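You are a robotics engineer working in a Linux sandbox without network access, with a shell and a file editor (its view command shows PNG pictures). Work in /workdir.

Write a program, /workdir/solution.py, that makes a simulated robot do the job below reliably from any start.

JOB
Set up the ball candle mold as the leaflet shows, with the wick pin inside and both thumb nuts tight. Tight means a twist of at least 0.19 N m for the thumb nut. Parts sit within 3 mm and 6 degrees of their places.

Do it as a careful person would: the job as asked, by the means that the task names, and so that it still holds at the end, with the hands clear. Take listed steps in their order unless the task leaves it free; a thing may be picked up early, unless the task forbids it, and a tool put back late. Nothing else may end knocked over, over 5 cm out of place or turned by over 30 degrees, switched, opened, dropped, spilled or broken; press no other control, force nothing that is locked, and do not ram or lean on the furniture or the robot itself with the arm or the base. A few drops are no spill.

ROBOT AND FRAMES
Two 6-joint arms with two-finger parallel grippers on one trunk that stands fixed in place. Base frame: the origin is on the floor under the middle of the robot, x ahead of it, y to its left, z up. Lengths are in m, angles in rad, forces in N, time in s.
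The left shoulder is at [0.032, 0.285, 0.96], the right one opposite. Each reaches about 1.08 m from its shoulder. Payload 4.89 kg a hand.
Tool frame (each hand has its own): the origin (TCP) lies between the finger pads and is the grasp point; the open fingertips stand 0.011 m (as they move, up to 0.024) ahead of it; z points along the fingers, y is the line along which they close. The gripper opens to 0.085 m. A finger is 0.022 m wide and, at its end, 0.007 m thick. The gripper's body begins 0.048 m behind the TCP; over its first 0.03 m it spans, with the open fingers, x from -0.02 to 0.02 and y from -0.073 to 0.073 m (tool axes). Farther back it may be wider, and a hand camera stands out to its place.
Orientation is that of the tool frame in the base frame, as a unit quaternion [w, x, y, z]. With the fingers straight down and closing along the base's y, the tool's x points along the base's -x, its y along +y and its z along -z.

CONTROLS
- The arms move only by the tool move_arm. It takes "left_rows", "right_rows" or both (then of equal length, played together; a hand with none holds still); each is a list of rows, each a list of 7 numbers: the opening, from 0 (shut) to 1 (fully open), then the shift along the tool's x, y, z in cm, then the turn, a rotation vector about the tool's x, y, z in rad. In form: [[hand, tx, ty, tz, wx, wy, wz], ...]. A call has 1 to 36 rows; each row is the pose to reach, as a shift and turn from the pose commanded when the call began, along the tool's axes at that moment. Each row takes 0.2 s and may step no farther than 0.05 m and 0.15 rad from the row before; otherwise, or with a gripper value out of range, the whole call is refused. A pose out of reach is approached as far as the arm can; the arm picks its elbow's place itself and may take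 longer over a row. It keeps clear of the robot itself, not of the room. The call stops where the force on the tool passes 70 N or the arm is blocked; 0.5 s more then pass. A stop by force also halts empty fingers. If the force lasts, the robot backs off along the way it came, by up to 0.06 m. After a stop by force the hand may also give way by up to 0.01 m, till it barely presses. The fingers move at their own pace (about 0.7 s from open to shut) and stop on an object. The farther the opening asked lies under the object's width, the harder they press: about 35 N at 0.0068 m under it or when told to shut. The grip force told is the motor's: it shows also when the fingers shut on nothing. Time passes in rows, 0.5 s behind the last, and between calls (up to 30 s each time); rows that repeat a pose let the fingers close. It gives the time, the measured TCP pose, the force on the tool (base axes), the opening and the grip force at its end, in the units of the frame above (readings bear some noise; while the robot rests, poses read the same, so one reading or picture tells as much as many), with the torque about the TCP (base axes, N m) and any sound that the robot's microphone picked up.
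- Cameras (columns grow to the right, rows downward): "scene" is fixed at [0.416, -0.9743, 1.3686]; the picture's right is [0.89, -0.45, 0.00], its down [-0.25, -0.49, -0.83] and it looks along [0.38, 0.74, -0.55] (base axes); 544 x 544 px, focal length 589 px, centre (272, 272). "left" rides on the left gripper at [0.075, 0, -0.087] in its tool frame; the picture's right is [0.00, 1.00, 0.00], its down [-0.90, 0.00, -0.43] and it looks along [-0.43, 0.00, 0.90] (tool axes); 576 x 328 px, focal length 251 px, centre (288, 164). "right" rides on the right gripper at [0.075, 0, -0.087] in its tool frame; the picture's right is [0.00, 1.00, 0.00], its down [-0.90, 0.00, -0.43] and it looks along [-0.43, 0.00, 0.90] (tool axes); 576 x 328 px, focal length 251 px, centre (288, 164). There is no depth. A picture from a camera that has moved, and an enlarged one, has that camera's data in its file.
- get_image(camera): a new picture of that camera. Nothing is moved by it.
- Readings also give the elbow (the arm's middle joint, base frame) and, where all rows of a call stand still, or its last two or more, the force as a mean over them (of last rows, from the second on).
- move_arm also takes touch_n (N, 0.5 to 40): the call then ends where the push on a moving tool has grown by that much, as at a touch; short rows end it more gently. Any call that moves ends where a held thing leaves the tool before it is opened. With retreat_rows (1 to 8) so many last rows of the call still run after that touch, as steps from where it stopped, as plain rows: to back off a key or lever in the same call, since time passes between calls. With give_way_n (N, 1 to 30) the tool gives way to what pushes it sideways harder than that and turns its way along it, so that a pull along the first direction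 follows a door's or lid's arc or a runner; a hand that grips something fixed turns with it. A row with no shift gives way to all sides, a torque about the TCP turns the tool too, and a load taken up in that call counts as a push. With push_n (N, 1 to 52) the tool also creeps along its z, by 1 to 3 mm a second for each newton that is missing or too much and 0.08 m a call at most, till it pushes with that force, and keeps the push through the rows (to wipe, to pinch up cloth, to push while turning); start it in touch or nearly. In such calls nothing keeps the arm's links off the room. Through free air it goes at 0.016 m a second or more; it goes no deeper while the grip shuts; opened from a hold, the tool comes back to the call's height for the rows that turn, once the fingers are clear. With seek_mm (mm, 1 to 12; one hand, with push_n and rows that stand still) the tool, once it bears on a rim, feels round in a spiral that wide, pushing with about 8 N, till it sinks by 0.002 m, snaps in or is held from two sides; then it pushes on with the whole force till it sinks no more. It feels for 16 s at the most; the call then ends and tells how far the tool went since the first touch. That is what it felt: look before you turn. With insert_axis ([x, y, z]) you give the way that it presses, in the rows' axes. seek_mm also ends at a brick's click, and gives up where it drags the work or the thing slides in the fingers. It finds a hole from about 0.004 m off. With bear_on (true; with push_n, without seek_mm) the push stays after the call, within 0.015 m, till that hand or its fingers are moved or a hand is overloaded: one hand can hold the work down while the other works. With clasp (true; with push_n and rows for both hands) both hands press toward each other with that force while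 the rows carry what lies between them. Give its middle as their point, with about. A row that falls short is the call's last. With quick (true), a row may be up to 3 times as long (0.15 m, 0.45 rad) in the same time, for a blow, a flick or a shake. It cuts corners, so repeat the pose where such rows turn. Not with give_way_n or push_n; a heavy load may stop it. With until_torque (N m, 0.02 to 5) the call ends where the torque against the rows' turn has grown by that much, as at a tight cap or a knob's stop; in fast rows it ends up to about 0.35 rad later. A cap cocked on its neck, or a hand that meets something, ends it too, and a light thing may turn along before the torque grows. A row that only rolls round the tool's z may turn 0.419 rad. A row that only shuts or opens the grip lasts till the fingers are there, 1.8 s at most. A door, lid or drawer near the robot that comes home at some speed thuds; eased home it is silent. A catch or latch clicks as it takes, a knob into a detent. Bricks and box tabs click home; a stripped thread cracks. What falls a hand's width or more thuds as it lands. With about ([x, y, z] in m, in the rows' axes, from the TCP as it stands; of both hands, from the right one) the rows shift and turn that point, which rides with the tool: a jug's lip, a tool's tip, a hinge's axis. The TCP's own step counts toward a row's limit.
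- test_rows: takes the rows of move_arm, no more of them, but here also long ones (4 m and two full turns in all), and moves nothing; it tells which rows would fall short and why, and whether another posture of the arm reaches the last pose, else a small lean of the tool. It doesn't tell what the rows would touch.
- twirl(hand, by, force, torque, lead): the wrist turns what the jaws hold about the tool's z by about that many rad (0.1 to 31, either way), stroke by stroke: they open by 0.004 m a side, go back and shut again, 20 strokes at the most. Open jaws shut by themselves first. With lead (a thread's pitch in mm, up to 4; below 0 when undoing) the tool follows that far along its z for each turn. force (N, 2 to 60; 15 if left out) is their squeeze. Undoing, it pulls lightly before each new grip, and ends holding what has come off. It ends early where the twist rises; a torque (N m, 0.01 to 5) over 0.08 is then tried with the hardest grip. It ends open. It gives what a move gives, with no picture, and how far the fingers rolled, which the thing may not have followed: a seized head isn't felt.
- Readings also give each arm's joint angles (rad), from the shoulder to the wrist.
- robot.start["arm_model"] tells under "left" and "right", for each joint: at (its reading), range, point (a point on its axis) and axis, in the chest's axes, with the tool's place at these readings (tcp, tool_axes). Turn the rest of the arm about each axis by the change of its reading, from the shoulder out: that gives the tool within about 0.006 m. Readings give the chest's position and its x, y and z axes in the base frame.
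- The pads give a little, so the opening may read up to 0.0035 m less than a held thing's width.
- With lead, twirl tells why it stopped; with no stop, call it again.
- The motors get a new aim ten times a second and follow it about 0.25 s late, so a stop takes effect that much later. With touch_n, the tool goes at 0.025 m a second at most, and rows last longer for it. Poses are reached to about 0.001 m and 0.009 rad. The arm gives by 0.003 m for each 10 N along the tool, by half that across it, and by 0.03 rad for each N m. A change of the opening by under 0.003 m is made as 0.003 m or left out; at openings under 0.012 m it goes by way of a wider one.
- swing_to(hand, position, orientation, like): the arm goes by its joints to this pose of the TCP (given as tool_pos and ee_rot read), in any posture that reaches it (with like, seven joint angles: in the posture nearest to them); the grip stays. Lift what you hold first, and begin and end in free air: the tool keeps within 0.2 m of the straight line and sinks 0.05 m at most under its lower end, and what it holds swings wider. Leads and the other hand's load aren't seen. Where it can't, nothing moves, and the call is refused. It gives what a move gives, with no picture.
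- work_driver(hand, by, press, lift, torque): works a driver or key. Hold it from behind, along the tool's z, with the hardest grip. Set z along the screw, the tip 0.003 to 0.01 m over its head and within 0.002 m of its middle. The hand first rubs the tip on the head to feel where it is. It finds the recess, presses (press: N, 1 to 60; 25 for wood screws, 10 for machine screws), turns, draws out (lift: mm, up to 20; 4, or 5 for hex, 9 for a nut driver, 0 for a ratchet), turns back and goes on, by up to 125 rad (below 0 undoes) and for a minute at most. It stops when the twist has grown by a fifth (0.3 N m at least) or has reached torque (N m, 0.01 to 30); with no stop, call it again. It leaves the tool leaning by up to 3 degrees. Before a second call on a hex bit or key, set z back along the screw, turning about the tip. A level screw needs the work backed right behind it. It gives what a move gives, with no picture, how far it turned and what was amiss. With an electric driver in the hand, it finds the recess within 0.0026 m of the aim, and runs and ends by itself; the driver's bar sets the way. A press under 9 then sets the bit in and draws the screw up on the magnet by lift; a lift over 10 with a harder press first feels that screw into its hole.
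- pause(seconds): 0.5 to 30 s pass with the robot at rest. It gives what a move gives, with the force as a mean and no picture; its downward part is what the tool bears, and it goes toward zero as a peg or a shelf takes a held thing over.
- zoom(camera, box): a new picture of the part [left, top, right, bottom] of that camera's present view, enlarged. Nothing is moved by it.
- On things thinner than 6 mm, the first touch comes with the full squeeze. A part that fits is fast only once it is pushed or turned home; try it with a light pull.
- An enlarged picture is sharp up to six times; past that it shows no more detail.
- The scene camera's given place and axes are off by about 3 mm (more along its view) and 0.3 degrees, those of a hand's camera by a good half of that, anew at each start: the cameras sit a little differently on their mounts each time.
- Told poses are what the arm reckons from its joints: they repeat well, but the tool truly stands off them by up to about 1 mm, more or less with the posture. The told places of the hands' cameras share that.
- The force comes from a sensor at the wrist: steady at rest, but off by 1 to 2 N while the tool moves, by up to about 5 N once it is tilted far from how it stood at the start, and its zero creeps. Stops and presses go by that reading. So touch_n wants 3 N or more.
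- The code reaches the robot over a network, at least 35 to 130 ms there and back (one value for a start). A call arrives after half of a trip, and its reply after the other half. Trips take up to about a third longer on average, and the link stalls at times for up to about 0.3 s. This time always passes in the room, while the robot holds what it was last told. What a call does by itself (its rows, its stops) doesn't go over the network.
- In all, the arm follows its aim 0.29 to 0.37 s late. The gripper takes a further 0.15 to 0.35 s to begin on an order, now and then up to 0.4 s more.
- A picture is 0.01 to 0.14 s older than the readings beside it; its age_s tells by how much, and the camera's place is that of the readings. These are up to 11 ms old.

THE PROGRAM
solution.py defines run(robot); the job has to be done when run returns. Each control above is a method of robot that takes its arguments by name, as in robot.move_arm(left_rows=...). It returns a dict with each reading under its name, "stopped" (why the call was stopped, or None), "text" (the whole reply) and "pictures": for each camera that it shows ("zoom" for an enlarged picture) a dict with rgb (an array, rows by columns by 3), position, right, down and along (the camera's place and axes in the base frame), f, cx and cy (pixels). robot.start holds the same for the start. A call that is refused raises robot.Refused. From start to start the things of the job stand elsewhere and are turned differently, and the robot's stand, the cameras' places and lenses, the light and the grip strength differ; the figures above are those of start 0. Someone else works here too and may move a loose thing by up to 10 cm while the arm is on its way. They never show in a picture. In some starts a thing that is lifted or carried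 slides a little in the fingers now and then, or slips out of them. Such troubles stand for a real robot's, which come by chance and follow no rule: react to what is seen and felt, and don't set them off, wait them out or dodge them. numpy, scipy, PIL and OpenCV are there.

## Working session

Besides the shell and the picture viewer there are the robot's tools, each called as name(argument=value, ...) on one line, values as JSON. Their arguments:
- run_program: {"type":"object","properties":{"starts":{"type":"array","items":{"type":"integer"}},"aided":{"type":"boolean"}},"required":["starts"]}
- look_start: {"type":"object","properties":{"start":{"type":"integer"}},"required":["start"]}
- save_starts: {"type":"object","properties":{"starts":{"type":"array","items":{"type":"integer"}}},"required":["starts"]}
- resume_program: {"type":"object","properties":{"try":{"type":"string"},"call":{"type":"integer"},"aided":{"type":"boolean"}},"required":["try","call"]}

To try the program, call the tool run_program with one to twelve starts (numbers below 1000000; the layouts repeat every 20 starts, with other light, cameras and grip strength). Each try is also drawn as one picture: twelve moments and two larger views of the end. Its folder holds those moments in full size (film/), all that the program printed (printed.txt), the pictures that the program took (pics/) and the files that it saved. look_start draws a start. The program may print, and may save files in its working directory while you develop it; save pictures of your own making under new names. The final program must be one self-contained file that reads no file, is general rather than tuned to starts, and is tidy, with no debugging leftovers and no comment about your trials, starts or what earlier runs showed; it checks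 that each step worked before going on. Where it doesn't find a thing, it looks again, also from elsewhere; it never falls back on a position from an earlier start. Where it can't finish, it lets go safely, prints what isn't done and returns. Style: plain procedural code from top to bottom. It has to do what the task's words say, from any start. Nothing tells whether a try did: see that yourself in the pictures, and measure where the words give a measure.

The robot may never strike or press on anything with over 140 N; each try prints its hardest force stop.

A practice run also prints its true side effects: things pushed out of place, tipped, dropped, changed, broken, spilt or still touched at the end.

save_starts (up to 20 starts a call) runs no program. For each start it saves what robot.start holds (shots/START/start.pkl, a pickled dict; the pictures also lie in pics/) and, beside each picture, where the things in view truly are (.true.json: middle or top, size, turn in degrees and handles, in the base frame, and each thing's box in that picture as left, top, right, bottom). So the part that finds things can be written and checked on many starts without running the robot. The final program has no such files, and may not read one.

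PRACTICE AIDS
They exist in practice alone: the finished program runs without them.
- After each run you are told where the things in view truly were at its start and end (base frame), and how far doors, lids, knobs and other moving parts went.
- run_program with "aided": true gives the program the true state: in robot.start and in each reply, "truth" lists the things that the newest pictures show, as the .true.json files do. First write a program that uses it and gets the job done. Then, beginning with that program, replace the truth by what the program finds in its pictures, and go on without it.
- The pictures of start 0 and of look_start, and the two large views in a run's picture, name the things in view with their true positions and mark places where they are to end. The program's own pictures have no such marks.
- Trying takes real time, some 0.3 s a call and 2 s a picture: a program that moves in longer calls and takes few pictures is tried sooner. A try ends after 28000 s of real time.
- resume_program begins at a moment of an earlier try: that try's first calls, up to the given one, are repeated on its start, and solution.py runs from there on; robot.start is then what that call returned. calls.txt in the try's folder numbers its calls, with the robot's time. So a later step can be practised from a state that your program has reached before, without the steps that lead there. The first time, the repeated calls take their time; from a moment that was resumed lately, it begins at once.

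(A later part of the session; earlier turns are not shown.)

```bash
cd /workdir; ls; wc -l src/*; cat build.py; cat devtail.py; cat inject.py
```

```text
D.pkl
base.py
build.py
cl.py
dev.py
devtail.py
drops.py
dv.py
e1.py
e2.py
e3.py
e4.py
ed.py
endv.py
exp1.py
exp2.py
exp3.py
fails_cup.pkl
fails_dome.pkl
fails_first_nut.pkl
fails_gasket.pkl
fails_lower_half.pkl
fails_wick_pin.pkl
inject.py
lg.py
mont.py
o1.txt
o2.txt
off.pkl
old
pics
reach.py
rp.py
runs
s.sh
shots
show.py
solution.py
src
start0
t1.py
t10.py
t11.py
t12.py
t13.py
t14.py
t15.py
t16.py
t17.py
t18.py
t2.py
t3.py
t4.py
t5.py
t6.py
t7.py
t8.py
t9.py
v.sh
   98 src/a_head.py
  129 src/b_shapes.py
  324 src/c_vision.py
  177 src/d_arms.py
  247 src/e_sight.py
  265 src/f_plan.py
  347 src/g_job.py
 1587 total
import sys,glob
s=''.join(open(f).read() for f in sorted(glob.glob('/workdir/src/*.py')))
if 'final' not in sys.argv:
    s+=open('/workdir/devtail.py').read()
    for a in sys.argv[1:]: s+=open(a).read()
open('/workdir/solution.py','w').write(s); compile(s,'solution.py','exec'); print(len(s.split('\n')),'lines')


# ======== development logging (not part of the final program)
import pickle as _pk, time as _tm, traceback as _tb
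_f = open("out.txt", "w"); _T = {"t": 0, "n": 0, "truth": [], "t0": _tm.time()}; _LOG = []; _VIEWS = []
np.set_printoptions(precision=1, suppress=True, linewidth=200)
_CAP = 4500
_N = {'stand': 'mold stand', 'lower half': 'lower mold half', 'wick pin': 'wick pin', 'gasket': 'red gasket', 'dome': 'domed mold half', 'first nut': 'thumb nut', 'second nut': 'thumb nut', 'cup': 'yellow pouring cup', 'board': 'parts board'}
def _p(*a): _f.write("[%d %.0f] " % (_T["n"], _T["t"]) + " ".join(str(x) for x in a) + "\n"); _f.flush()
_print = print
def print(*a):
    _p("PRINT", *a)
    if not str(a[0]).startswith("Setback"): _print(_T["n"], " ".join(a)[:40])
def _ps(P): return "(%.0f %.0f %.1f y%.0f t%.0f)" % (*(P[:3, 3] * 1e3), np.degrees(np.arctan2(P[1, 0], P[0, 0])), np.degrees(tilt_of(P)))
def _err(name, P):
    e = _errv(name, P)
    return "" if e is None else "err %s y%.0f T%d" % (e[0] * 1e3, e[1], e[2])
def _errv(name, P):
    L = [t for t in _T["truth"] if t["name"] == _N[name]]
    if not L: return None
    sk = to_base(P, SHAPES[name].skin); H = {"stand": 62, "lower half": 34, "wick pin": 108, "gasket": 3, "dome": 42, "cup": 35, "board": 15}.get(name, 26) * MM
    c = to_base(P, UP * H / 2); t = min(L, key=lambda t: np.linalg.norm(c - t["centre"]))
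    per = 1e-9 if SHAPES[name].is_round else 90 if name == "board" else 180
    return c - t["centre"], (np.degrees(np.arctan2(P[1, 0], P[0, 0])) - t["yaw"] + per / 2) % per - per / 2, t["tilt"]
class _Spy:
    def __init__(s, robot): s.r = robot; s.start = robot.start; s.Refused = robot.Refused
    def __getattr__(s, name):
        def f(**kw):
            if _tm.time() - _T["t0"] > _CAP: raise RuntimeError("time cap")
            kw = _fault(s, name, kw)
            r = getattr(s.r, name)(**kw); _T["n"] += 1; _T["t"] = r.get("t", _T["t"])
            if r.get("truth"): _T["truth"] = r["truth"] + ([t for t in _T["truth"] if t["name"] not in [u["name"] for u in r["truth"]]])
            h = kw.get("hand") or ("left" if "left_rows" in kw else "right")
            if name != "zoom":
                _LOG.append(("call", _T["n"], name, kw, {k: v for k, v in r.items() if k not in ("pictures", "truth")}))
                if r["stopped"] or name == "twirl" or "sound" in r["text"] or "push_n" in kw:
                    _p("   ", name, h, "F", r.get(h + "_contact_force"), "M", r.get(h + "_moment"), "w", r.get(h + "_opening"), r.get("fingers rolled", ""), (r["stopped"] or "")[:75], r.get("sound", ""))
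            else: _T["pic"] = r["pictures"]["zoom"]
            return r
        return f
def _fault(s, name, kw):
    return kw
def _wrap(fn, after):
    g = globals()[fn]
    def w(*a, **k):
        t0 = _tm.process_time(); r = g(*a, **k); after(r, _tm.process_time() - t0, *a, **k); return r
    globals()[fn] = w
def _ids(views): return [v.n for v in views]
def _look(v, dt, robot, hand, pts):
    v.n = _T["n"]; _LOG.append(("view", v.n, hand, {k: x for k, x in _T["pic"].items() if k != "rgb"}, v.camera.copy(), v.hands, dict(THINGS), list(_T["truth"])))
_wrap("look", _look)
_S = {"on": 0, "L": []}
def _refine(r, dt, views, name, guess, slack=0.003, b=False):
    _LOG.append(("refine", _T["n"], _ids(views), name, guess, slack, r, dict(THINGS)))
    if _S["on"]: _S["L"].append((name, r[0], r[1]))
    else: _p("  refine", name, "%.2f" % r[0], _ps(r[1]), _err(name, r[1]))
_wrap("refine", _refine)
_wrap("search", lambda r, dt, views, model, region, tilts, others: _p("  search", np.round(region, 2).ravel().tolist(), len(views), np.round(tilts[:2], 1), ["%.2f" % s for s in sorted([s for s, _ in r])[::-1][:3]], "%.0fs" % dt))
_update0 = update
def update(robot, names):
    _S["on"], _S["L"] = 1, []
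    try: _update0(robot, names)
    finally: _S["on"] = 0
    out = []
    for name in names:
        if name not in THINGS: out.append("%s:LOST(%s)" % (name, " ".join("%.2f" % s for n, s, P in _S["L"] if n == name))); continue
        if name == "stand" and _T.get("upd"): _T["upd"] = [u for u in _T["upd"] if u[0] != "S" or len(u) > 3]
        sc = [s for n, s, P in _S["L"] if n == name and P is THINGS[name]][0]; e = _errv(name, THINGS[name]); k = len([1 for n, s, P in _S["L"] if n == name])
        bad = e is not None and (np.linalg.norm(e[0][:2]) > 2.5e-3 or abs(e[0][2]) > 3e-3 or abs(e[1]) > 3 or abs(np.degrees(tilt_of(THINGS[name])) - e[2]) > 3)
        out.append("%s%d%s" % (name[0].upper() if name != "second nut" else "N", round(sc * 100), "*" * (k - 1)) + (" !%s %s" % (_ps(THINGS[name]), _err(name, THINGS[name])) if bad else " " + _ps(THINGS[name]) if tilt_of(THINGS[name]) > 0.1 else ""))
    _T["upd"] = _T.get("upd", []) + out
_wrap("look_closer", lambda r, dt, robot, name: _p("CLOSER", name, _ps(THINGS[name]), _err(name, THINGS[name]), "%.0fs" % dt))
_wrap("plan_nudge", lambda r, dt, name: _p("NUDGE", name, *([r[0], _ps(r[1]), r[2] * 1e3, r[3]] if r else [None]), "%.0fs" % dt))
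_wrap("fit_mount", lambda r, dt, *a: _p("mount", r[0][:3, 3] * 1e3, turn_between(np.eye(4), r[0]) * 1e3, _ps(r[1]), "%.2f" % r[2]))
_wrap("calibrate", lambda r, dt, *a: _p("offsets", [(a.offset * 1e3, a.home_offset * 1e3) for a in ARMS.values()]))
_wrap("survey", lambda r, dt, *a: (_p("SURVEY", "".join(n[0] if n != "second nut" else "n" for n in r), "%.0fs" % dt, *_T.pop("upd", [])), _LOG.append(("survey", _T["n"], r, dict(THINGS)))))
def _plan(r, dt, name, *a, **k):
    if r:
        tool = THINGS[name] @ np.linalg.inv(r.held); end = r.goal @ np.linalg.inv(r.held)
        _p("PLAN", name, r.hand, "%.2f" % r.cost, r.grip.point * 1e3, "axial" * int(r.back[2] < 0.999), "tool", _ps(tool), "end", _ps(end), "%.0fs" % dt)
    else: _p("PLAN", name, None, "%.0fs" % dt)
_wrap("plan", _plan)
_fit0 = fit
def fit(views, model, guess, slack, others=(), frame=None, tries=60):
    r = _fit0(views, model, guess, slack, others, frame, tries)
    if frame is not None and not any(a.load for a in ARMS.values()): _p("  pin %.2f" % r[1])
    elif frame is not None:
        name = [a.load for a in ARMS.values() if a.load][0]
        _LOG.append(("held", _T["n"], _ids(views), name, guess, slack, frame, r, dict(THINGS)))
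        _T["held"] = _T.get("held", []) + [(r[1], r[0], guess)]
    return r
_ml0 = measure_load
def measure_load(robot, hand, bases):
    _S["on"], _S["L"], _T["held"], name = 1, [], [], ARMS[hand].load
    try: return _ml0(robot, hand, bases)
    finally:
        _S["on"] = 0; P = THINGS[name]; g = _T["held"][0][2] if _T["held"] else P
        _p("  held", "%.2f/%.2f(%d)" % (_T["held"][0][0], max(h[0] for h in _T["held"]), len(_T["held"])) if _T["held"] else "", _ps(P), "mv", (P - g)[:3, 3] * 1e3, "%.0f" % np.degrees(apart(g, P)[1]), _err(name, P), *["%s%d %s" % (n[0].upper(), s * 100, _err(n, B)[4:-3]) for n, s, B in _S["L"] if B is THINGS.get(n)])
_wrap("take", lambda r, dt, robot, name, way: _p("TOOK", name, ARMS[way.hand].width))
_wrap("release", lambda r, dt, robot, hand: _p("RELEASED"))
_run0 = run
def run(robot):
    try: _run0(_Spy(robot))
    except Exception: _p(_tb.format_exc()); _print(_tb.format_exc()[-600:])
    finally: _pk.dump(_LOG, open("log2.pkl", "wb")); _print("real %.0fs" % (_tm.time() - _T["t0"]))

# ---- practice only: drop each part once at a random moment of its carry; the nuts are not run down
import os as _os
_R = np.random.default_rng(int.from_bytes(_os.urandom(4), "little")); _I = {"left": {n: 1 for n in PARTS}, "at": None}
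_carry0 = carry
def carry(robot, hand, place):
    name = ARMS[hand].load
    if _I["left"].get(name) and _R.random() < 0.85:
        _I["left"][name] -= 1; _I["at"] = _R.choice(["lift", "glide", "hover"], p=[0.2, 0.6, 0.2])
    try:
        _carry0(robot, hand, place)
        if _I["at"]:
            _I["at"] = "now"; follow(robot, hand, [ARMS[hand].tool])
    finally: _I["at"] = None
def _fault(s, name, kw):
    at = _I["at"]
    if name == "move_arm" and (at == "now" or at == "lift" and kw.get("touch_n") == 10 or at in ("lift", "glide") and kw.get("touch_n") == 6):
        key = "left_rows" if "left_rows" in kw else "right_rows"; rows = kw[key]; k = int(_R.integers(len(rows) // 2 if at == "lift" else 0, len(rows))) + 1
        _I["at"] = None; r = s.r.move_arm(**dict(kw, **{key: rows[:k]})); _T["n"] += 1
        w = r[key[:-4] + "opening"]; _p("INJECT", at, r[key[:-4] + "tool_pos"])
        s.r.move_arm(**{key: [[min(1, (w + 0.01) / OPEN), 0, 0, 0, 0, 0, 0]]}); _T["n"] += 1
        return {key: [[rows[0][0], 0, 0, 0, 0, 0, 0]]}
    return kw
def tighten(robot, name):
    return True
```

```bash
cd /workdir; cat src/a_head.py src/b_shapes.py src/c_vision.py
```

```text
"""Sets up the ball candle mold: lower half, wick pin, gasket, dome, two thumb nuts, pouring cup.

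Parts are found by fitting their outlines to the hand cameras' pictures. Each is measured again in
the hand, lowered by touch and checked in its place; one that has moved or fallen is sought anew.
Poses are 4 x 4 matrices in the base frame. A part's own z axis points up as it sits in the mold.
"""
import itertools
from types import SimpleNamespace

import cv2
import numpy as np
from scipy import ndimage
from scipy.spatial import cKDTree
from scipy.spatial.transform import Rotation

MM = 0.001
UP = np.array([0.0, 0.0, 1.0])
BENCH, BENCH_FRONT, BENCH_END, WALL = 0.74, 0.70, 0.244, 0.998
REGIONS = [((BENCH_FRONT, -0.05), (WALL, 0.25)), ((BENCH_FRONT, -0.295), (WALL, -0.03))]  # the bench's halves
SIDES = {"left": 1, "right": -1}
OPEN = 0.085
STUD, PIN_TIP = 0.055, 0.125  # from the middle of the stand's foot
TWIST = 0.27  # N m
STEEP = 0.5  # the fingers point downward by at least this share
AIM_ERROR = 0.0007  # rad, of a hand's camera
SURE, FAIR = 0.5, 0.33  # shares of a thing's edges that a picture has to show

# The leaflet's order. For each part: its seat along and above the stand, the height over the seat at
# which it first meets something, and the thing that centres it.
SEATS = {"lower half": (0, 0.014, 0.018, "stand"), "wick pin": (0, 0.0175, 0.004, "lower half"),
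         "gasket": (0, 0.048, 0.014, "stand"), "dome": (0, 0.051, 0.011, "stand"),
         "first nut": (STUD, 0.061, 0.001, "stand"), "second nut": (-STUD, 0.061, 0.001, "stand"),
         "cup": (0, 0.085, 0.008, "dome")}
PARTS, NUTS = list(SEATS), ["first nut", "second nut"]
EASIEST_FIRST = ["board", "gasket", "cup", *NUTS, "dome", "lower half", "wick pin"]

RNG = np.random.default_rng(0)
ARMS, SHAPES, THINGS = {}, {}, {}  # each arm's state, each thing's model and its pose as last seen
HOME_VIEWS = {}  # the newest views of each half of the bench
SIGHTINGS = {}  # for each thing, the views in which it was last surely seen and its pose there
MISSES = []  # tool poses at which a grip has failed since the last one that held


class Setback(Exception):
    """A step has gone wrong: time to look again and go on from what is there."""


# ---------------------------------------------------------------- poses

def pose(position=(0, 0, 0), turn=(0, 0, 0)):
    """The pose with that position and that rotation vector; many of either give many poses."""
    position, turn = np.broadcast_arrays(np.array(position, float), np.array(turn, float))
    result = np.zeros(turn.shape[:-1] + (4, 4)) + np.eye(4)
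    result[..., :3, :3] = Rotation.from_rotvec(turn.reshape(-1, 3).copy()).as_matrix().reshape(turn.shape + (3,))
    result[..., :3, 3] = position
    return result


def spin(angle):
    return pose(turn=np.multiply.outer(angle, UP))


def pointing(position, heading, lean):
    """The tool's pose with its fingers down, leaning by that angle toward that heading."""
    return pose(position) @ spin(heading) @ pose(turn=np.multiply.outer(np.pi - lean, [0, 1, 0]))


def moved(old, shift=(0, 0, 0), turn=(0, 0, 0)):
    """A pose shifted, and turned about its own origin, along the base axes."""
    result = pose(shift, turn) @ old
    result[..., :3, 3] = old[..., :3, 3] + shift
    return result


def to_base(frame, points):
    return points @ frame[:3, :3].T + frame[:3, 3]


def to_frame(frame, points):
    return (points - frame[:3, 3]) @ frame[:3, :3]


def unit(vectors):
    return vectors / (np.linalg.norm(vectors, axis=-1, keepdims=True) + 1e-12)


def turn_between(a, b):
    """The rotation vector, in base axes, that takes pose a to pose b."""
    return Rotation.from_matrix(b[:3, :3] @ a[:3, :3].T).as_rotvec()


def apart(a, b):
    """The distance and the angle between two poses."""
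    return np.linalg.norm(b[:3, 3] - a[:3, 3]), np.linalg.norm(turn_between(a, b))


def tilt_of(frame):
    return float(np.arccos(np.clip(frame[2, 2], -1, 1)))

# ---------------------------------------------------------------- shapes of the things (mm)

def along(line, step):
    """Evenly spaced points on a polyline, and its direction at each."""
    line = np.array(line, float)
    run = np.append(0, np.cumsum(np.linalg.norm(np.diff(line, axis=0), axis=1)))
    count = max(1, round(run[-1] / step))
    at = (np.arange(count) + 0.5) * run[-1] / count
    points = np.stack([np.interp(at, run, column) for column in line.T], 1)
    return points, unit(np.diff(line, axis=0))[np.searchsorted(run, at) - 1]


def arc(radius, start=0, end=360, centre=(0, 0)):
    angles = np.radians(np.linspace(start, end, 73))
    return [(centre[0] + radius * np.cos(a), centre[1] + radius * np.sin(a)) for a in angles]


def oblong(x0, x1, y0, y1):
    return [(x0, y0), (x1, y0), (x1, y1), (x0, y1), (x0, y0)]


def level(line, z):
    return [(x, y, z) for x, y in line]


def ring(radius, z, x=0, y=0):
    return level(arc(radius, centre=(x, y)), z)


def within(polygon, u, v):
    """Which of the points (u, v) lie inside the polygon."""
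    raster = np.zeros((1200, 1200), np.uint8)
    cv2.fillPoly(raster, [np.int32(np.round(np.array(polygon) * 5) + 600)], 1)
    return raster[np.int32(np.round(v * 5)) + 600, np.int32(np.round(u * 5)) + 600] > 0


def shape(edges, lathes, slabs, step, colour=None, is_round=False, topples=0, rests=()):
    """A thing's model, in m. It is made of sharp edges, turned bodies (x, profile, the stretches of the
    profile that show as outlines) and flat bodies (outline, holes, bottom, top). It topples beyond a
    certain tilt, and then comes to rest at one of certain others."""
    points, tangents = map(np.vstack, zip(*[along(edge, step) for edge in edges]))
    walls = np.zeros((0, 5))
    for x, _, stretches in lathes:
        for stretch in stretches:
            spots, ways = along(stretch, step)
            walls = np.vstack([walls, np.column_stack([np.full(len(spots), x), spots, ways])])
    low = np.minimum(points.min(0), 0) - 3
    high = np.maximum(points.max(0), walls[:, 2].max(initial=0) * UP) + 3
    gx, gy, gz = np.meshgrid(*[np.arange(a, b, 0.5) for a, b in zip(low, high)], indexing="ij", sparse=True)
    solid = np.zeros((gx.size, gy.size, gz.size), bool)
    for x, profile, _ in lathes:
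        solid |= within(profile, np.minimum(np.hypot(gx - x, gy), 100), gz)
    for border, holes, bottom, top in slabs:
        face = within(border, gx, gy)
        for hole in holes:
            face &= ~within(hole, gx, gy)
        solid |= face & (gz >= bottom) & (gz <= top)
    core = ndimage.binary_erosion(solid)
    skin = RNG.permutation(np.argwhere(solid & ~core)) * 0.5 + low
    skin = skin[np.sort(np.unique(np.floor(skin / (1.6 * step)), axis=0, return_index=True)[1])]
    return SimpleNamespace(points=points * MM, tangents=tangents, walls=walls * [MM, MM, MM, 1, 1], rounding=0.0,
                           core=core, skin=skin * MM, low=low * MM, middle=(low + high) / 2 * MM,
                           size=np.linalg.norm(points - (low + high) / 2, axis=1).max() * MM,
                           colour=colour, is_round=is_round, topples=topples, rests=rests)


def make_shapes():
    studs = (-STUD / MM, STUD / MM)
    plate, board = oblong(-75, 75, -45, 45), oblong(-95, 95, -73.5, 73.5)
    rails = [oblong(x - 4, x + 4, -64.5, 6.5) for x in (-26, 26)]
    sockets = [(arc(13, centre=(60, 48.5)), [arc(9, centre=(60, 48.5))], 5, 13),
               (arc(11, centre=(8, 48.5)), [arc(8, centre=(8, 48.5))], 5, 8)]
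    pegs = [(arc(2.5, centre=(x, 48.5)), [], 5, 15) for x in (-75, -33)]
    flange = arc(39, 15, 165) + [(-65, 10), (-65, -10)] + arc(39, 195, 345) + [(65, -10), (65, 10), (37.7, 10.1)]
    holes = [arc(3.8, centre=(x, 0)) for x in studs]
    post = [(0, 13), (8, 13), (8, 44), (2.7, 44), (2.7, 61), (2.1, 62), (0, 62)]
    bowl = [(0, 0), (17, 0), *arc(31, -57, -7, (0, 34)), (31, 34), *arc(28, 0, -74, (0, 34)), (7.8, 3.5), (0, 3.5)]
    dome = [(31, 0), *arc(31, 7, 67), (12, 42), (9, 42), *arc(28, 71, 0)]
    pin = [(0, 0), (7, 0), (7, 3), (1.5, 3), (1.5, 104.5), (0.7, 108), (0, 108)]
    nut = [(3.2, 0), (7, 0), (7, 14), (12.4, 14), (12.4, 25), (11.5, 26), (3.2, 26)]
    cup = [(6, 0), (8.3, 0), (8.3, 8), (12.2, 8), (24, 26), (24, 35), (21.8, 35), (21.8, 26), (6, 8)]
    shapes = {
        "stand": shape([level(plate, 12.6), level(plate[1:3], 3.2), level(plate[3:], 3.2)]
                       + [ring(7.9, 43.8, x) for x in studs],
                       [(x, post, [post[1:3], post[3:5]]) for x in studs], [(plate, [], 2, 12.5)], 2.5, "teal"),
        "board": shape([level(board, 4.6)] + [level(rail, 14) for rail in rails] + [ring(11, 8, 8, 48.5)],
                       [], [(board, [], 0, 5)] + [(rail, [], 5, 14) for rail in rails] + sockets + pegs, 3.0),
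        "lower half": shape([level(line, z) for line in [flange] + holes for z in (30.5, 33.7)]
                            + [ring(28.2, 33.8), ring(7.8, 6.6), ring(17, 0)], [(0, bowl, [bowl[1:75]])],
                            [(flange, holes + [arc(28)], 30, 34)], 2.5, "steel", False, 0.65, (0.95, np.pi)),
        "wick pin": shape([ring(7, 0.3), ring(7, 3), ring(1.5, 3.2), ring(0.7, 108) * 3],
                          [(0, pin, [pin[3:6], pin[4:6]])], [], 1.5, None, True, 0.15, (1.52,)),
        "gasket": shape([level(line, z) for line in [flange, arc(28.1)] + holes for z in (0.5, 2.7)],
                        [], [(flange, holes + [arc(28)], 0, 3)], 2.5, "red", False, 1.4),
        "dome": shape([level(line, z) for line in [flange] + holes for z in (0.6, 3.7)]
                      + [ring(30.7, 4), ring(12, 28.5), ring(12, 41.9), ring(8.8, 41.6), ring(28, 0)],
                      [(0, dome, [dome[1:75]])], [(flange, holes + [arc(28)], 0, 4)], 2.5, "steel", False,
                      1.1, (2.28, np.pi)),
        "first nut": shape([ring(11.6, 26), ring(12.4, 14.5), ring(3.2, 26), ring(7, 0), ring(3.2, 0)],
                           [(0, nut, [nut[1:3], nut[3:5]])], [], 1.0, "gold", True, 0.35, (1.57, 1.2, np.pi)),
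        "cup": shape([ring(24, 35), ring(21.8, 35), ring(24, 26), ring(21.8, 26.5), ring(6, 8.7), ring(8.3, 0),
                      ring(6, 0)], [(0, cup, [cup[1:3], cup[3:6]])], [], 1.5, "gold", True, 0.33, (1.03, np.pi)),
    }
    shapes["second nut"] = shapes["first nut"]
    shapes["stand"].rounding = 1.1 * MM * np.isclose(shapes["stand"].points[:, 2], 12.6 * MM)
    shapes["wick pin"].size = 0.055
    return shapes


def fingertip(width):
    """How far the fingertips stand ahead of the TCP at that opening."""
    return 0.024 - 0.05685 + np.sqrt(0.05715 ** 2 - (width / 2 - 0.0058) ** 2)


def in_hand(points, width, margin):
    """Which points (tool frame) lie within the margin of the fingers, their links, the body or the camera."""
    x, y, z = points[..., 0], np.abs(points[..., 1]), points[..., 2]
    out, back, inner = y - width / 2, fingertip(width) - z, min(margin, 0.002)
    finger = (np.abs(x) < 0.011 + margin) & (back > -margin) & (back < 0.05) & (out > -inner) \
        & (out < 0.007 + 0.4 * back + margin)
    margin *= 2
    links = (np.abs(x) < 0.02 + margin) & (back > 0.037 - margin) & (z > -0.1) & (y < 0.073 + margin) \
        & (out < 0.02 + 1.2 * (back - 0.037) + margin) \
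        & ((out > -inner - (back - 0.037) * width / 0.085) | (z < margin - 0.048))
    body = (np.hypot(x, y) < 0.04 + margin) & (z < margin - 0.098) & (z > -0.3)
    boxes = (np.abs(x - 0.019) < 0.078 + margin) & (y < 0.018 + margin) & (np.abs(z + 0.105) < 0.021 + margin)
    return finger | links | body | boxes


# ---------------------------------------------------------------- fitting shapes to pictures

def make_view(picture, camera, hands):
    """A picture with its camera's pose, its gradients and the hands (pose, opening) that may hide things."""
    rgb = np.asarray(picture["rgb"], np.float32)
    smooth = cv2.GaussianBlur(rgb, (0, 0), 0.7)
    grey = smooth.mean(2, keepdims=True)
    layers = grey + 2.0 * (smooth - grey)
    light = cv2.GaussianBlur(grey, (0, 0), 8) + 25
    du, dv = (cv2.Scharr(layers, -1, *order) / (32 * light[..., None]) for order in ((1, 0), (0, 1)))
    red, green, blue = np.log(smooth + 4).transpose(2, 0, 1)
    warm, deep = red - green, green - blue
    colours = {"teal": warm < -0.1, "red": (warm > 0.55) & (deep < warm), "gold": (deep > 0.75) & (warm < 0.75),
               "steel": np.abs(warm - 0.06) < 0.14, None: np.ones(warm.shape, bool)}
    colours["plain"] = ~(colours["teal"] | colours["red"] | colours["gold"])
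    return SimpleNamespace(rgb=rgb, camera=camera, hands=hands, f=picture["f"], size=np.array(rgb.shape[1::-1]),
                           centre=np.array([picture["cx"], picture["cy"]]) - 0.5,
                           layers=layers, light=light, du=du, dv=dv, colours=colours, changed=None)


def with_changes(view, earlier, points):
    """The view, marked where it differs from an earlier one from about the same place, and round the points."""
    corners = np.array(level(oblong(BENCH_FRONT, WALL, -0.3, BENCH_END)[:4], BENCH + 0.01))
    warp = cv2.getPerspectiveTransform(*np.float32([project(earlier, corners), project(view, corners)]))
    before = cv2.warpPerspective(earlier.rgb, warp, view.size.tolist(), borderMode=cv2.BORDER_REPLICATE)
    before, now = (np.log(cv2.GaussianBlur(rgb, (0, 0), 0.9) + 25) for rgb in (before, view.rgb))
    before += np.median(now - before, (0, 1))
    change = np.linalg.norm(now - np.clip(now, cv2.erode(before, None), cv2.dilate(before, None)), axis=2)
    changed = cv2.dilate(np.clip(change / 0.12 - 0.5, 0, 1), None)
    for u, v in project(view, points).clip(-99, 9999):
        cv2.circle(changed, (round(u), round(v)), 3, 1, -1)
    return SimpleNamespace(**{**vars(view), "changed": changed})


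def project(view, points):
    local = to_frame(view.camera, points)
    return local[..., :2] / np.maximum(local[..., 2:], 0.01) * view.f + view.centre


def lookup(view, layer, points):
    """The layer's values where the points show, and zero off the picture."""
    u, v = np.moveaxis(np.int32(np.clip(project(view, points) + 1.5, 0, view.size + 1)), -1, 0)
    return np.pad(layer, 1)[v, u]


def in_core(model, points):
    """Which points, in a thing's own frame, lie well inside it."""
    cells = np.clip(np.int32((points - model.low) / (0.5 * MM) + 0.5), 0, np.array(model.core.shape) - 1)
    return model.core[cells[..., 0], cells[..., 1], cells[..., 2]]


def behind(eye, points, things):
    """Which points are hidden from the eye by the things (shape, pose)."""
    hidden, ways = np.zeros(len(points), bool), unit(eye - points)
    steps = np.cumsum(np.linspace(0.6, 2.0, 80))[:, None] * MM
    for model, place in things:
        to_middle = to_base(place, model.middle) - points
        near = np.flatnonzero(~hidden & (np.linalg.norm(np.cross(to_middle, ways), axis=1) < model.size + 0.01))
        starts, slopes = to_frame(place, points[near]), ways[near] @ place[:3, :3]
        hidden[near] = in_core(model, starts[:, None] + slopes[:, None] * steps).any(1)
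< truncated lines 289-314 >
...al = np.cos(angle), np.sin(angle), np.abs(cosine) < 0.95
        points.append(np.column_stack([x + radius * c, radius * s, z])[real])
        tangents.append(np.column_stack([way_r * c, way_r * s, way_z])[real])
    points = to_base(place, np.vstack(points))
    return points, unit(np.cross(np.vstack(tangents) @ place[:3, :3].T, points - eye))


def edge_strength(slope):
    return slope ** 2 / (slope ** 2 + 0.03 ** 2)


def edge_matches(view, model, place, others, span):
    """The visible outline points and their normals; for each the offsets (m) and strengths of the best
    picture edges within the span, and the size of a pixel there."""
    points, normals = outline(model, place, view.camera[:3, 3])
    seen = visible(view, points, [(model, place), *others])
    points, normals = points[seen], normals[seen]
    if len(points) == 0:
        return points, normals, np.zeros((0, 4)), np.zeros((0, 4)), np.zeros(0)
    across = normals @ view.camera[:3, :2]
    pixel = to_frame(view.camera, points)[:, 2] * np.linalg.norm(across, axis=1) / view.f
    across = unit(across)[:, None]
    sideways = across[..., ::-1] * [1, -1]
    count = int(min(span / pixel.mean(), 60)) + 3
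    spots = project(view, points)[:, None] + np.arange(-count, count + 1)[:, None] * across
    du, dv = (sum(cv2.remap(layer, np.float32(spots + k * sideways), None, cv2.INTER_LINEAR)
                  for k in (-1.2, 0, 1.2)) / 3 for layer in (view.du, view.dv))
    slope, askew = (np.linalg.norm(du * way[..., :1] + dv * way[..., 1:], axis=2) for way in (across, sideways))
    before, here, after = slope[:, :-2], slope[:, 1:-1], slope[:, 2:]
    peaks = np.maximum(here - 2 * askew[:, 1:-1], 0) * ((here > before) & (here >= after))
    offsets = np.arange(1 - count, count) + (after - before) / (2 * np.maximum(2 * here - before - after, 1e-6))
    best = np.argsort(-peaks, axis=1)[:, :4]
    return (points, normals, np.take_along_axis(offsets, best, 1) * pixel[:, None],
            edge_strength(np.take_along_axis(peaks, best, 1)), pixel)


def levers(points, normals, frame):
    """How far the points move along their normals with each shift and turn of the frame."""
    normals = normals @ frame[:3, :3]
    return np.hstack([normals, np.cross(to_frame(frame, points), normals)])


def best_step(matches, slack, gone, span, tries):
    """The change of the unknowns that brings most outline points onto picture edges, sought from many
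    random beginnings, and how well each point then lies."""
    shifts, offsets, strengths, pixel = map(np.concatenate, zip(*matches))
    steps = RNG.normal(size=(tries, len(slack))) * slack * np.linspace(0, 0.3 if gone.any() else 1, tries)[:, None]
    for blur in np.geomspace(max(span / 5, 0.3 * MM), 0.15 * MM, 10):
        width = np.hypot(blur, 0.5 * pixel)[:, None]
        likely = strengths * np.exp(-0.5 * ((offsets - (steps @ shifts.T)[..., None]) / width) ** 2)
        weight = 0.1 / (likely.sum(2) + 0.3) / width.T ** 2
        normal = (shifts.T * (weight * likely.sum(2))[:, None]) @ shifts + np.diag(slack ** -2)
        pull = (weight * (likely * offsets).sum(2)) @ shifts - gone / slack ** 2
        steps = np.linalg.solve(normal, pull[..., None])[..., 0]
    near = (strengths * np.exp(-0.25 * ((offsets - (steps @ shifts.T)[..., None]) / width) ** 2)).max(2)
    best = np.argmax(near.sum(1) - 2 * (((steps + gone) / slack) ** 2).sum(1))
    return steps[best], near[best]


def fit(views, model, guess, slack, others=(), frame=None, tries=60):
    """The pose near the guess that lays the model's edges best on those of the pictures, and the share
    of its visible edges that are there. Slack is how far it may be off, as shifts (m) and turns (rad)
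    of the frame: by default the base axes through its middle. Each camera's aim may be a little off, too."""
    frame = pose(to_base(guess, model.middle)) if frame is None else frame
    span = 2 * max(slack[:3]) + model.size * max(slack[3:]) + MM
    slack = np.append(slack, [AIM_ERROR] * 2 * len(views))
    place, gone, views = guess, 0 * slack, [SimpleNamespace(**vars(view)) for view in views]
    for count, reach in ((tries, span), (tries // 2, 0.3 * span), (1, 0)):
        matches = []
        for view, own in zip(views, np.eye(len(views))):
            points, normals, *rest = edge_matches(view, model, place, others, reach + MM)
            aim = -levers(points, normals, view.camera)[:, 3:5]
            matches.append((np.hstack([levers(points, normals, frame), np.kron(own, aim)]), *rest))
        step, near = best_step(matches, slack, gone, reach, count)
        place, gone = frame @ pose(step[:3], step[3:6]) @ np.linalg.inv(frame) @ place, gone + step
        for view, (pitch, yaw) in zip(views, step[6:].reshape(-1, 2)):
            view.camera = view.camera @ pose(turn=(pitch, yaw, 0))
    return place, near.sum() / (len(near) + 20)


def fit_mount(views, model, place):
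    """From pictures of one thing on the bench, taken all round with one camera: the error of that
    camera's mount, the thing's pose and the share of its edges that are there."""
    slack = np.array([4 * MM, 4 * MM, 0.1 * MM, 1e-3, 1e-3, 0.02] + [2 * MM] * 3 + [0.003] * 3)
    mount, gone = np.eye(4), np.zeros(12)
    for count, reach in ((150, 7 * MM), (50, 2 * MM), (1, 0)):
        matches = []
        for view in views:
            points, normals, *rest = edge_matches(view, model, place, [], reach + MM)
            matches.append((np.hstack([levers(points, normals, place), -levers(points, normals, view.camera)]), *rest))
        step, near = best_step(matches, slack, gone, reach, count)
        place, mount, gone = place @ pose(step[:3], step[3:6]), mount @ pose(step[6:9], step[9:]), gone + step
        for view in views:
            view.camera = view.camera @ pose(step[6:9], step[9:])
    return mount, place, near.sum() / (len(near) + 20)


# ---------------------------------------------------------------- searching the bench

def edge_direction(view, normals):
    """In which of eight directions the edges with those normals run in the picture."""
    across = normals @ view.camera[:3, :2]
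    return np.round(np.arctan2(across[:, 1], across[:, 0]) * 8 / np.pi).astype(int) % 8


def thin_lines(view, offset):
    """By how much each pixel differs, in the same way, from both that lie that offset to its sides."""
    sides = [view.layers - cv2.warpAffine(view.layers, np.column_stack([np.eye(2), sign * offset]), view.size.tolist())
             for sign in (-1, 1)]
    contrast = np.sqrt(np.maximum((sides[0] * sides[1]).sum(2), 0)) - 0.3 * np.linalg.norm(sides[0] - sides[1], axis=2)
    return np.maximum(contrast / view.light - 0.05, 0)


def search_layers(view, model, others):
    """Picture edges by direction (8 layers), thickened, and last the thing's colour; all without what the
    other known things account for, and without what has not changed since the thing was last seen."""
    eye, layers = view.camera[:3, 3], []
    pixel = (eye[2] - BENCH) * 1.15 / view.f
    changed = np.float32(1) if view.changed is None else view.changed
    for angle in np.arange(8) * np.pi / 8:
        c, s = np.float32([np.cos(angle), np.sin(angle)])
        slope, askew = (np.linalg.norm(view.du * u + view.dv * v, axis=2) for u, v in ((c, s), (-s, c)))
        layers.append(changed * edge_strength(np.maximum(slope - 2 * askew, 0)))
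        if model is SHAPES["wick pin"]:
            ridge = edge_strength(0.25 * thin_lines(view, 0.003 / pixel * np.array([c, s])))
            layers[-1] = ridge if view.changed is None else (layers[-1] + changed * ridge) / 2
    colour = np.float32(view.colours["plain" if model.colour == "steel" else model.colour]) * changed
    border, ways = along(level(oblong(BENCH_FRONT, WALL, -0.4, BENCH_END), BENCH), 0.002)
    edges = [(border, np.cross(ways, border - eye))] + [outline(other, place, eye) for other, place in others]
    points, normals = map(np.vstack, zip(*edges))
    seen = ~behind(eye, points, others)
    marks = [(layers[k], point) for point, way in zip(points[seen], edge_direction(view, normals[seen]))
             for k in (way - 1, way, way - 7)]
    marks += [(colour, point) for other, place in others if model.colour and other.colour == model.colour
              for point in to_base(place, other.skin)]
    for layer, point in marks:
        u, v = np.clip(project(view, point), -99, 9999)
        cv2.circle(layer, (round(u), round(v)), round(0.0028 / pixel), 0, -1)
    reach = cv2.getStructuringElement(cv2.MORPH_ELLIPSE, (2 * round(0.0017 / pixel) + 1,) * 2)
    layers = [cv2.GaussianBlur(cv2.dilate(layer, reach), (0, 0), MM / pixel) for layer in layers]
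    return np.array([*(layers - 0.6 * np.mean(layers, 0)), cv2.GaussianBlur(colour, (0, 0), MM / pixel)], np.float32)


def orientations(model, tilts):
    """Turns that cover every heading, and every spin that matters, at those tilts."""
    step = min(0.3, 0.0065 / model.size)
    spins = [0] if model.is_round else np.arange(-np.pi / 2, np.pi / 2, step * (1.7 if max(tilts) > 0 else 0.8))
    step *= 1 if model.is_round else 2.5
    return [pose(turn=tilt * np.array([-np.sin(heading), np.cos(heading), 0])) @ spin(angle)
            for tilt in tilts for angle in spins
            for heading in np.linspace(0, 2 * np.pi, max(1, round(2 * np.pi * np.sin(tilt) / step)), endpoint=False)]


def coarse_scores(view, layers, model, turned, middles, count):
    """How well the thing, turned like that, matches the layers with its middle at each of the places."""
    middle, eye = middles.mean(0), view.camera[:3, 3]
    place = pose(middle) @ turned @ pose(-model.middle)
    points, normals = outline(model, place, eye)
    chosen = RNG.permutation(len(points))[:2 * count]
    chosen = chosen[~behind(eye, points[chosen], [(model, place)])][:count]
    layer, points = edge_direction(view, normals[chosen]), points[chosen]
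    if model.colour not in (None, "steel") or view.changed is not None:
        layer = np.append(layer, [8] * (count // 4))
        points = np.vstack([points, to_base(place, model.skin[:count // 4])])
    spots, starts = np.float32((points - middle) @ view.camera[:3, :3]), np.float32(to_frame(view.camera, middles))
    scale = view.f / (starts[:, 2:] + spots[:, 2])
    u, v = (np.int32(np.clip((starts[:, k, None] + spots[:, k]) * scale + float(view.centre[k] + 0.5),
                             0, view.size[k] - 1)) for k in (0, 1))
    return layers[layer, v, u].sum(1) / max(len(layer), 1)


def plausibility(views, model, place, others):
    """Less than 1 for a pose that lies inside other things, or where the thing's colour doesn't show."""
    points = to_base(place, model.middle + 0.93 * (model.skin[:200] - model.middle))
    inside = np.any([points[:, 2] < BENCH - 0.002] + [in_core(other, to_frame(at, points)) for other, at in others], 0)
    colour = "plain" if model.colour == "steel" else model.colour
    hits = np.concatenate([lookup(view, view.colours[colour], points[visible(view, points, others)]) for view in views])
    coloured = hits.sum() / (len(hits) + 1) / (0.35 if colour == "teal" else 0.7)
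    return min(1, coloured) * np.interp(inside.mean(), [0.2, 0.4], [1, 0])


def is_new(views, model, place, others):
    """Less than 1 for a pose where the pictures have hardly changed since the thing was seen elsewhere."""
    points = to_base(place, model.skin[:200])
    changed = np.concatenate([np.ones(8)] + [lookup(view, view.changed, points[visible(view, points, others)])
                                             for view in views if view.changed is not None])
    return min(1, changed.mean() / 0.45)


def is_borne(model, place, others):
    """Whether the bench and the other things touch the thing on all sides of its centre of mass."""
    points = to_base(place, model.skin)
    touching = points[:, 2] < BENCH + 0.005
    for other, at in others:
        touching |= cKDTree(to_base(at, other.skin)).query(points, distance_upper_bound=0.006)[0] < 1
    reach = (points[touching] - points.mean(0)) @ spin(np.arange(8) * np.pi / 4)[:, :3, 0].T
    return reach.max(0, initial=-1).min() > -0.003


def likely_feet(views, layers, model, region, others):
    """Places over the region (two corners) where a thing may rest, on the bench or on other things, and
    near which a view shows its colour."""
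    (x0, y0), (x1, y1) = np.clip(region, (BENCH_FRONT + 0.008, -0.3), (WALL - 0.006, 0.25))
    grid = np.mgrid[x0:x1:0.003, y0:y1:0.003].reshape(2, -1).T
    heights = np.vstack([[[0, 0, BENCH]]] + [to_base(place, other.skin[:400]) for other, place in others])
    under = cKDTree(heights[:, :2]).query_ball_point(grid, max(0.012, model.size / 2))
    support = np.array([min(heights[near, 2].max(initial=BENCH + 0.006), BENCH + 0.075) for near in under])
    feet = np.vstack([np.column_stack([grid[support >= z], np.full((support >= z).sum(), z)])
                      for z in np.arange(BENCH + 0.001, support.max() + 0.004, 0.004)])
    spots, shown = feet + UP * model.size / 2, np.zeros(len(feet), int)
    for view, layer in zip(views, layers):
        distance = cv2.distanceTransform(np.uint8(layer[8] < 0.6), cv2.DIST_L2, 3)
        reach = (model.size / 2 + 0.005) * view.f / to_frame(view.camera, spots)[:, 2]
        shown += lookup(view, 1 / (distance + 1), spots) > 1 / reach
    return feet[shown >= len(views) / 2]


def search(views, model, region, tilts, others):
    """The best poses (score, pose) of a thing lying at one of those tilts with its middle over the region."""
    layers = [search_layers(view, model, others) for view in views]
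    feet, found, tried, results = likely_feet(views, layers, model, region, others), [], [], []
    for turned in orientations(model, tilts) if len(feet) else []:
        middles = feet - UP * ((model.skin - model.middle) @ turned[2, :3]).min()
        for count, keep in ((16, len(feet) // 30 + 50), (70, 12)):
            scores = sum(coarse_scores(*pair, model, turned, middles, count) for pair in zip(views, layers))
            best = np.argsort(-scores)[:keep]
            middles, scores = middles[best], scores[best]
        found += [(score, middle, turned) for score, middle in zip(scores, middles)]
    for _, middle, turned in sorted(found, key=lambda item: -item[0]):
        if len(tried) < (6 if max(tilts) == 0 else 30) and not any(
                np.linalg.norm(middle - m) + model.size * np.linalg.norm(turn_between(t, turned)) < 0.012
                for m, t in tried):
            tried.append((middle, turned))
            place, score = fit(views, model, pose(middle) @ turned @ pose(-model.middle),
                               [0.002] * 3 + [0.004 / model.size] * 3, others, tries=24)
            results.append((score * plausibility(views, model, place, others) * is_new(views, model, place, others)
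                            * is_borne(model, place, others), place))
    return results
```

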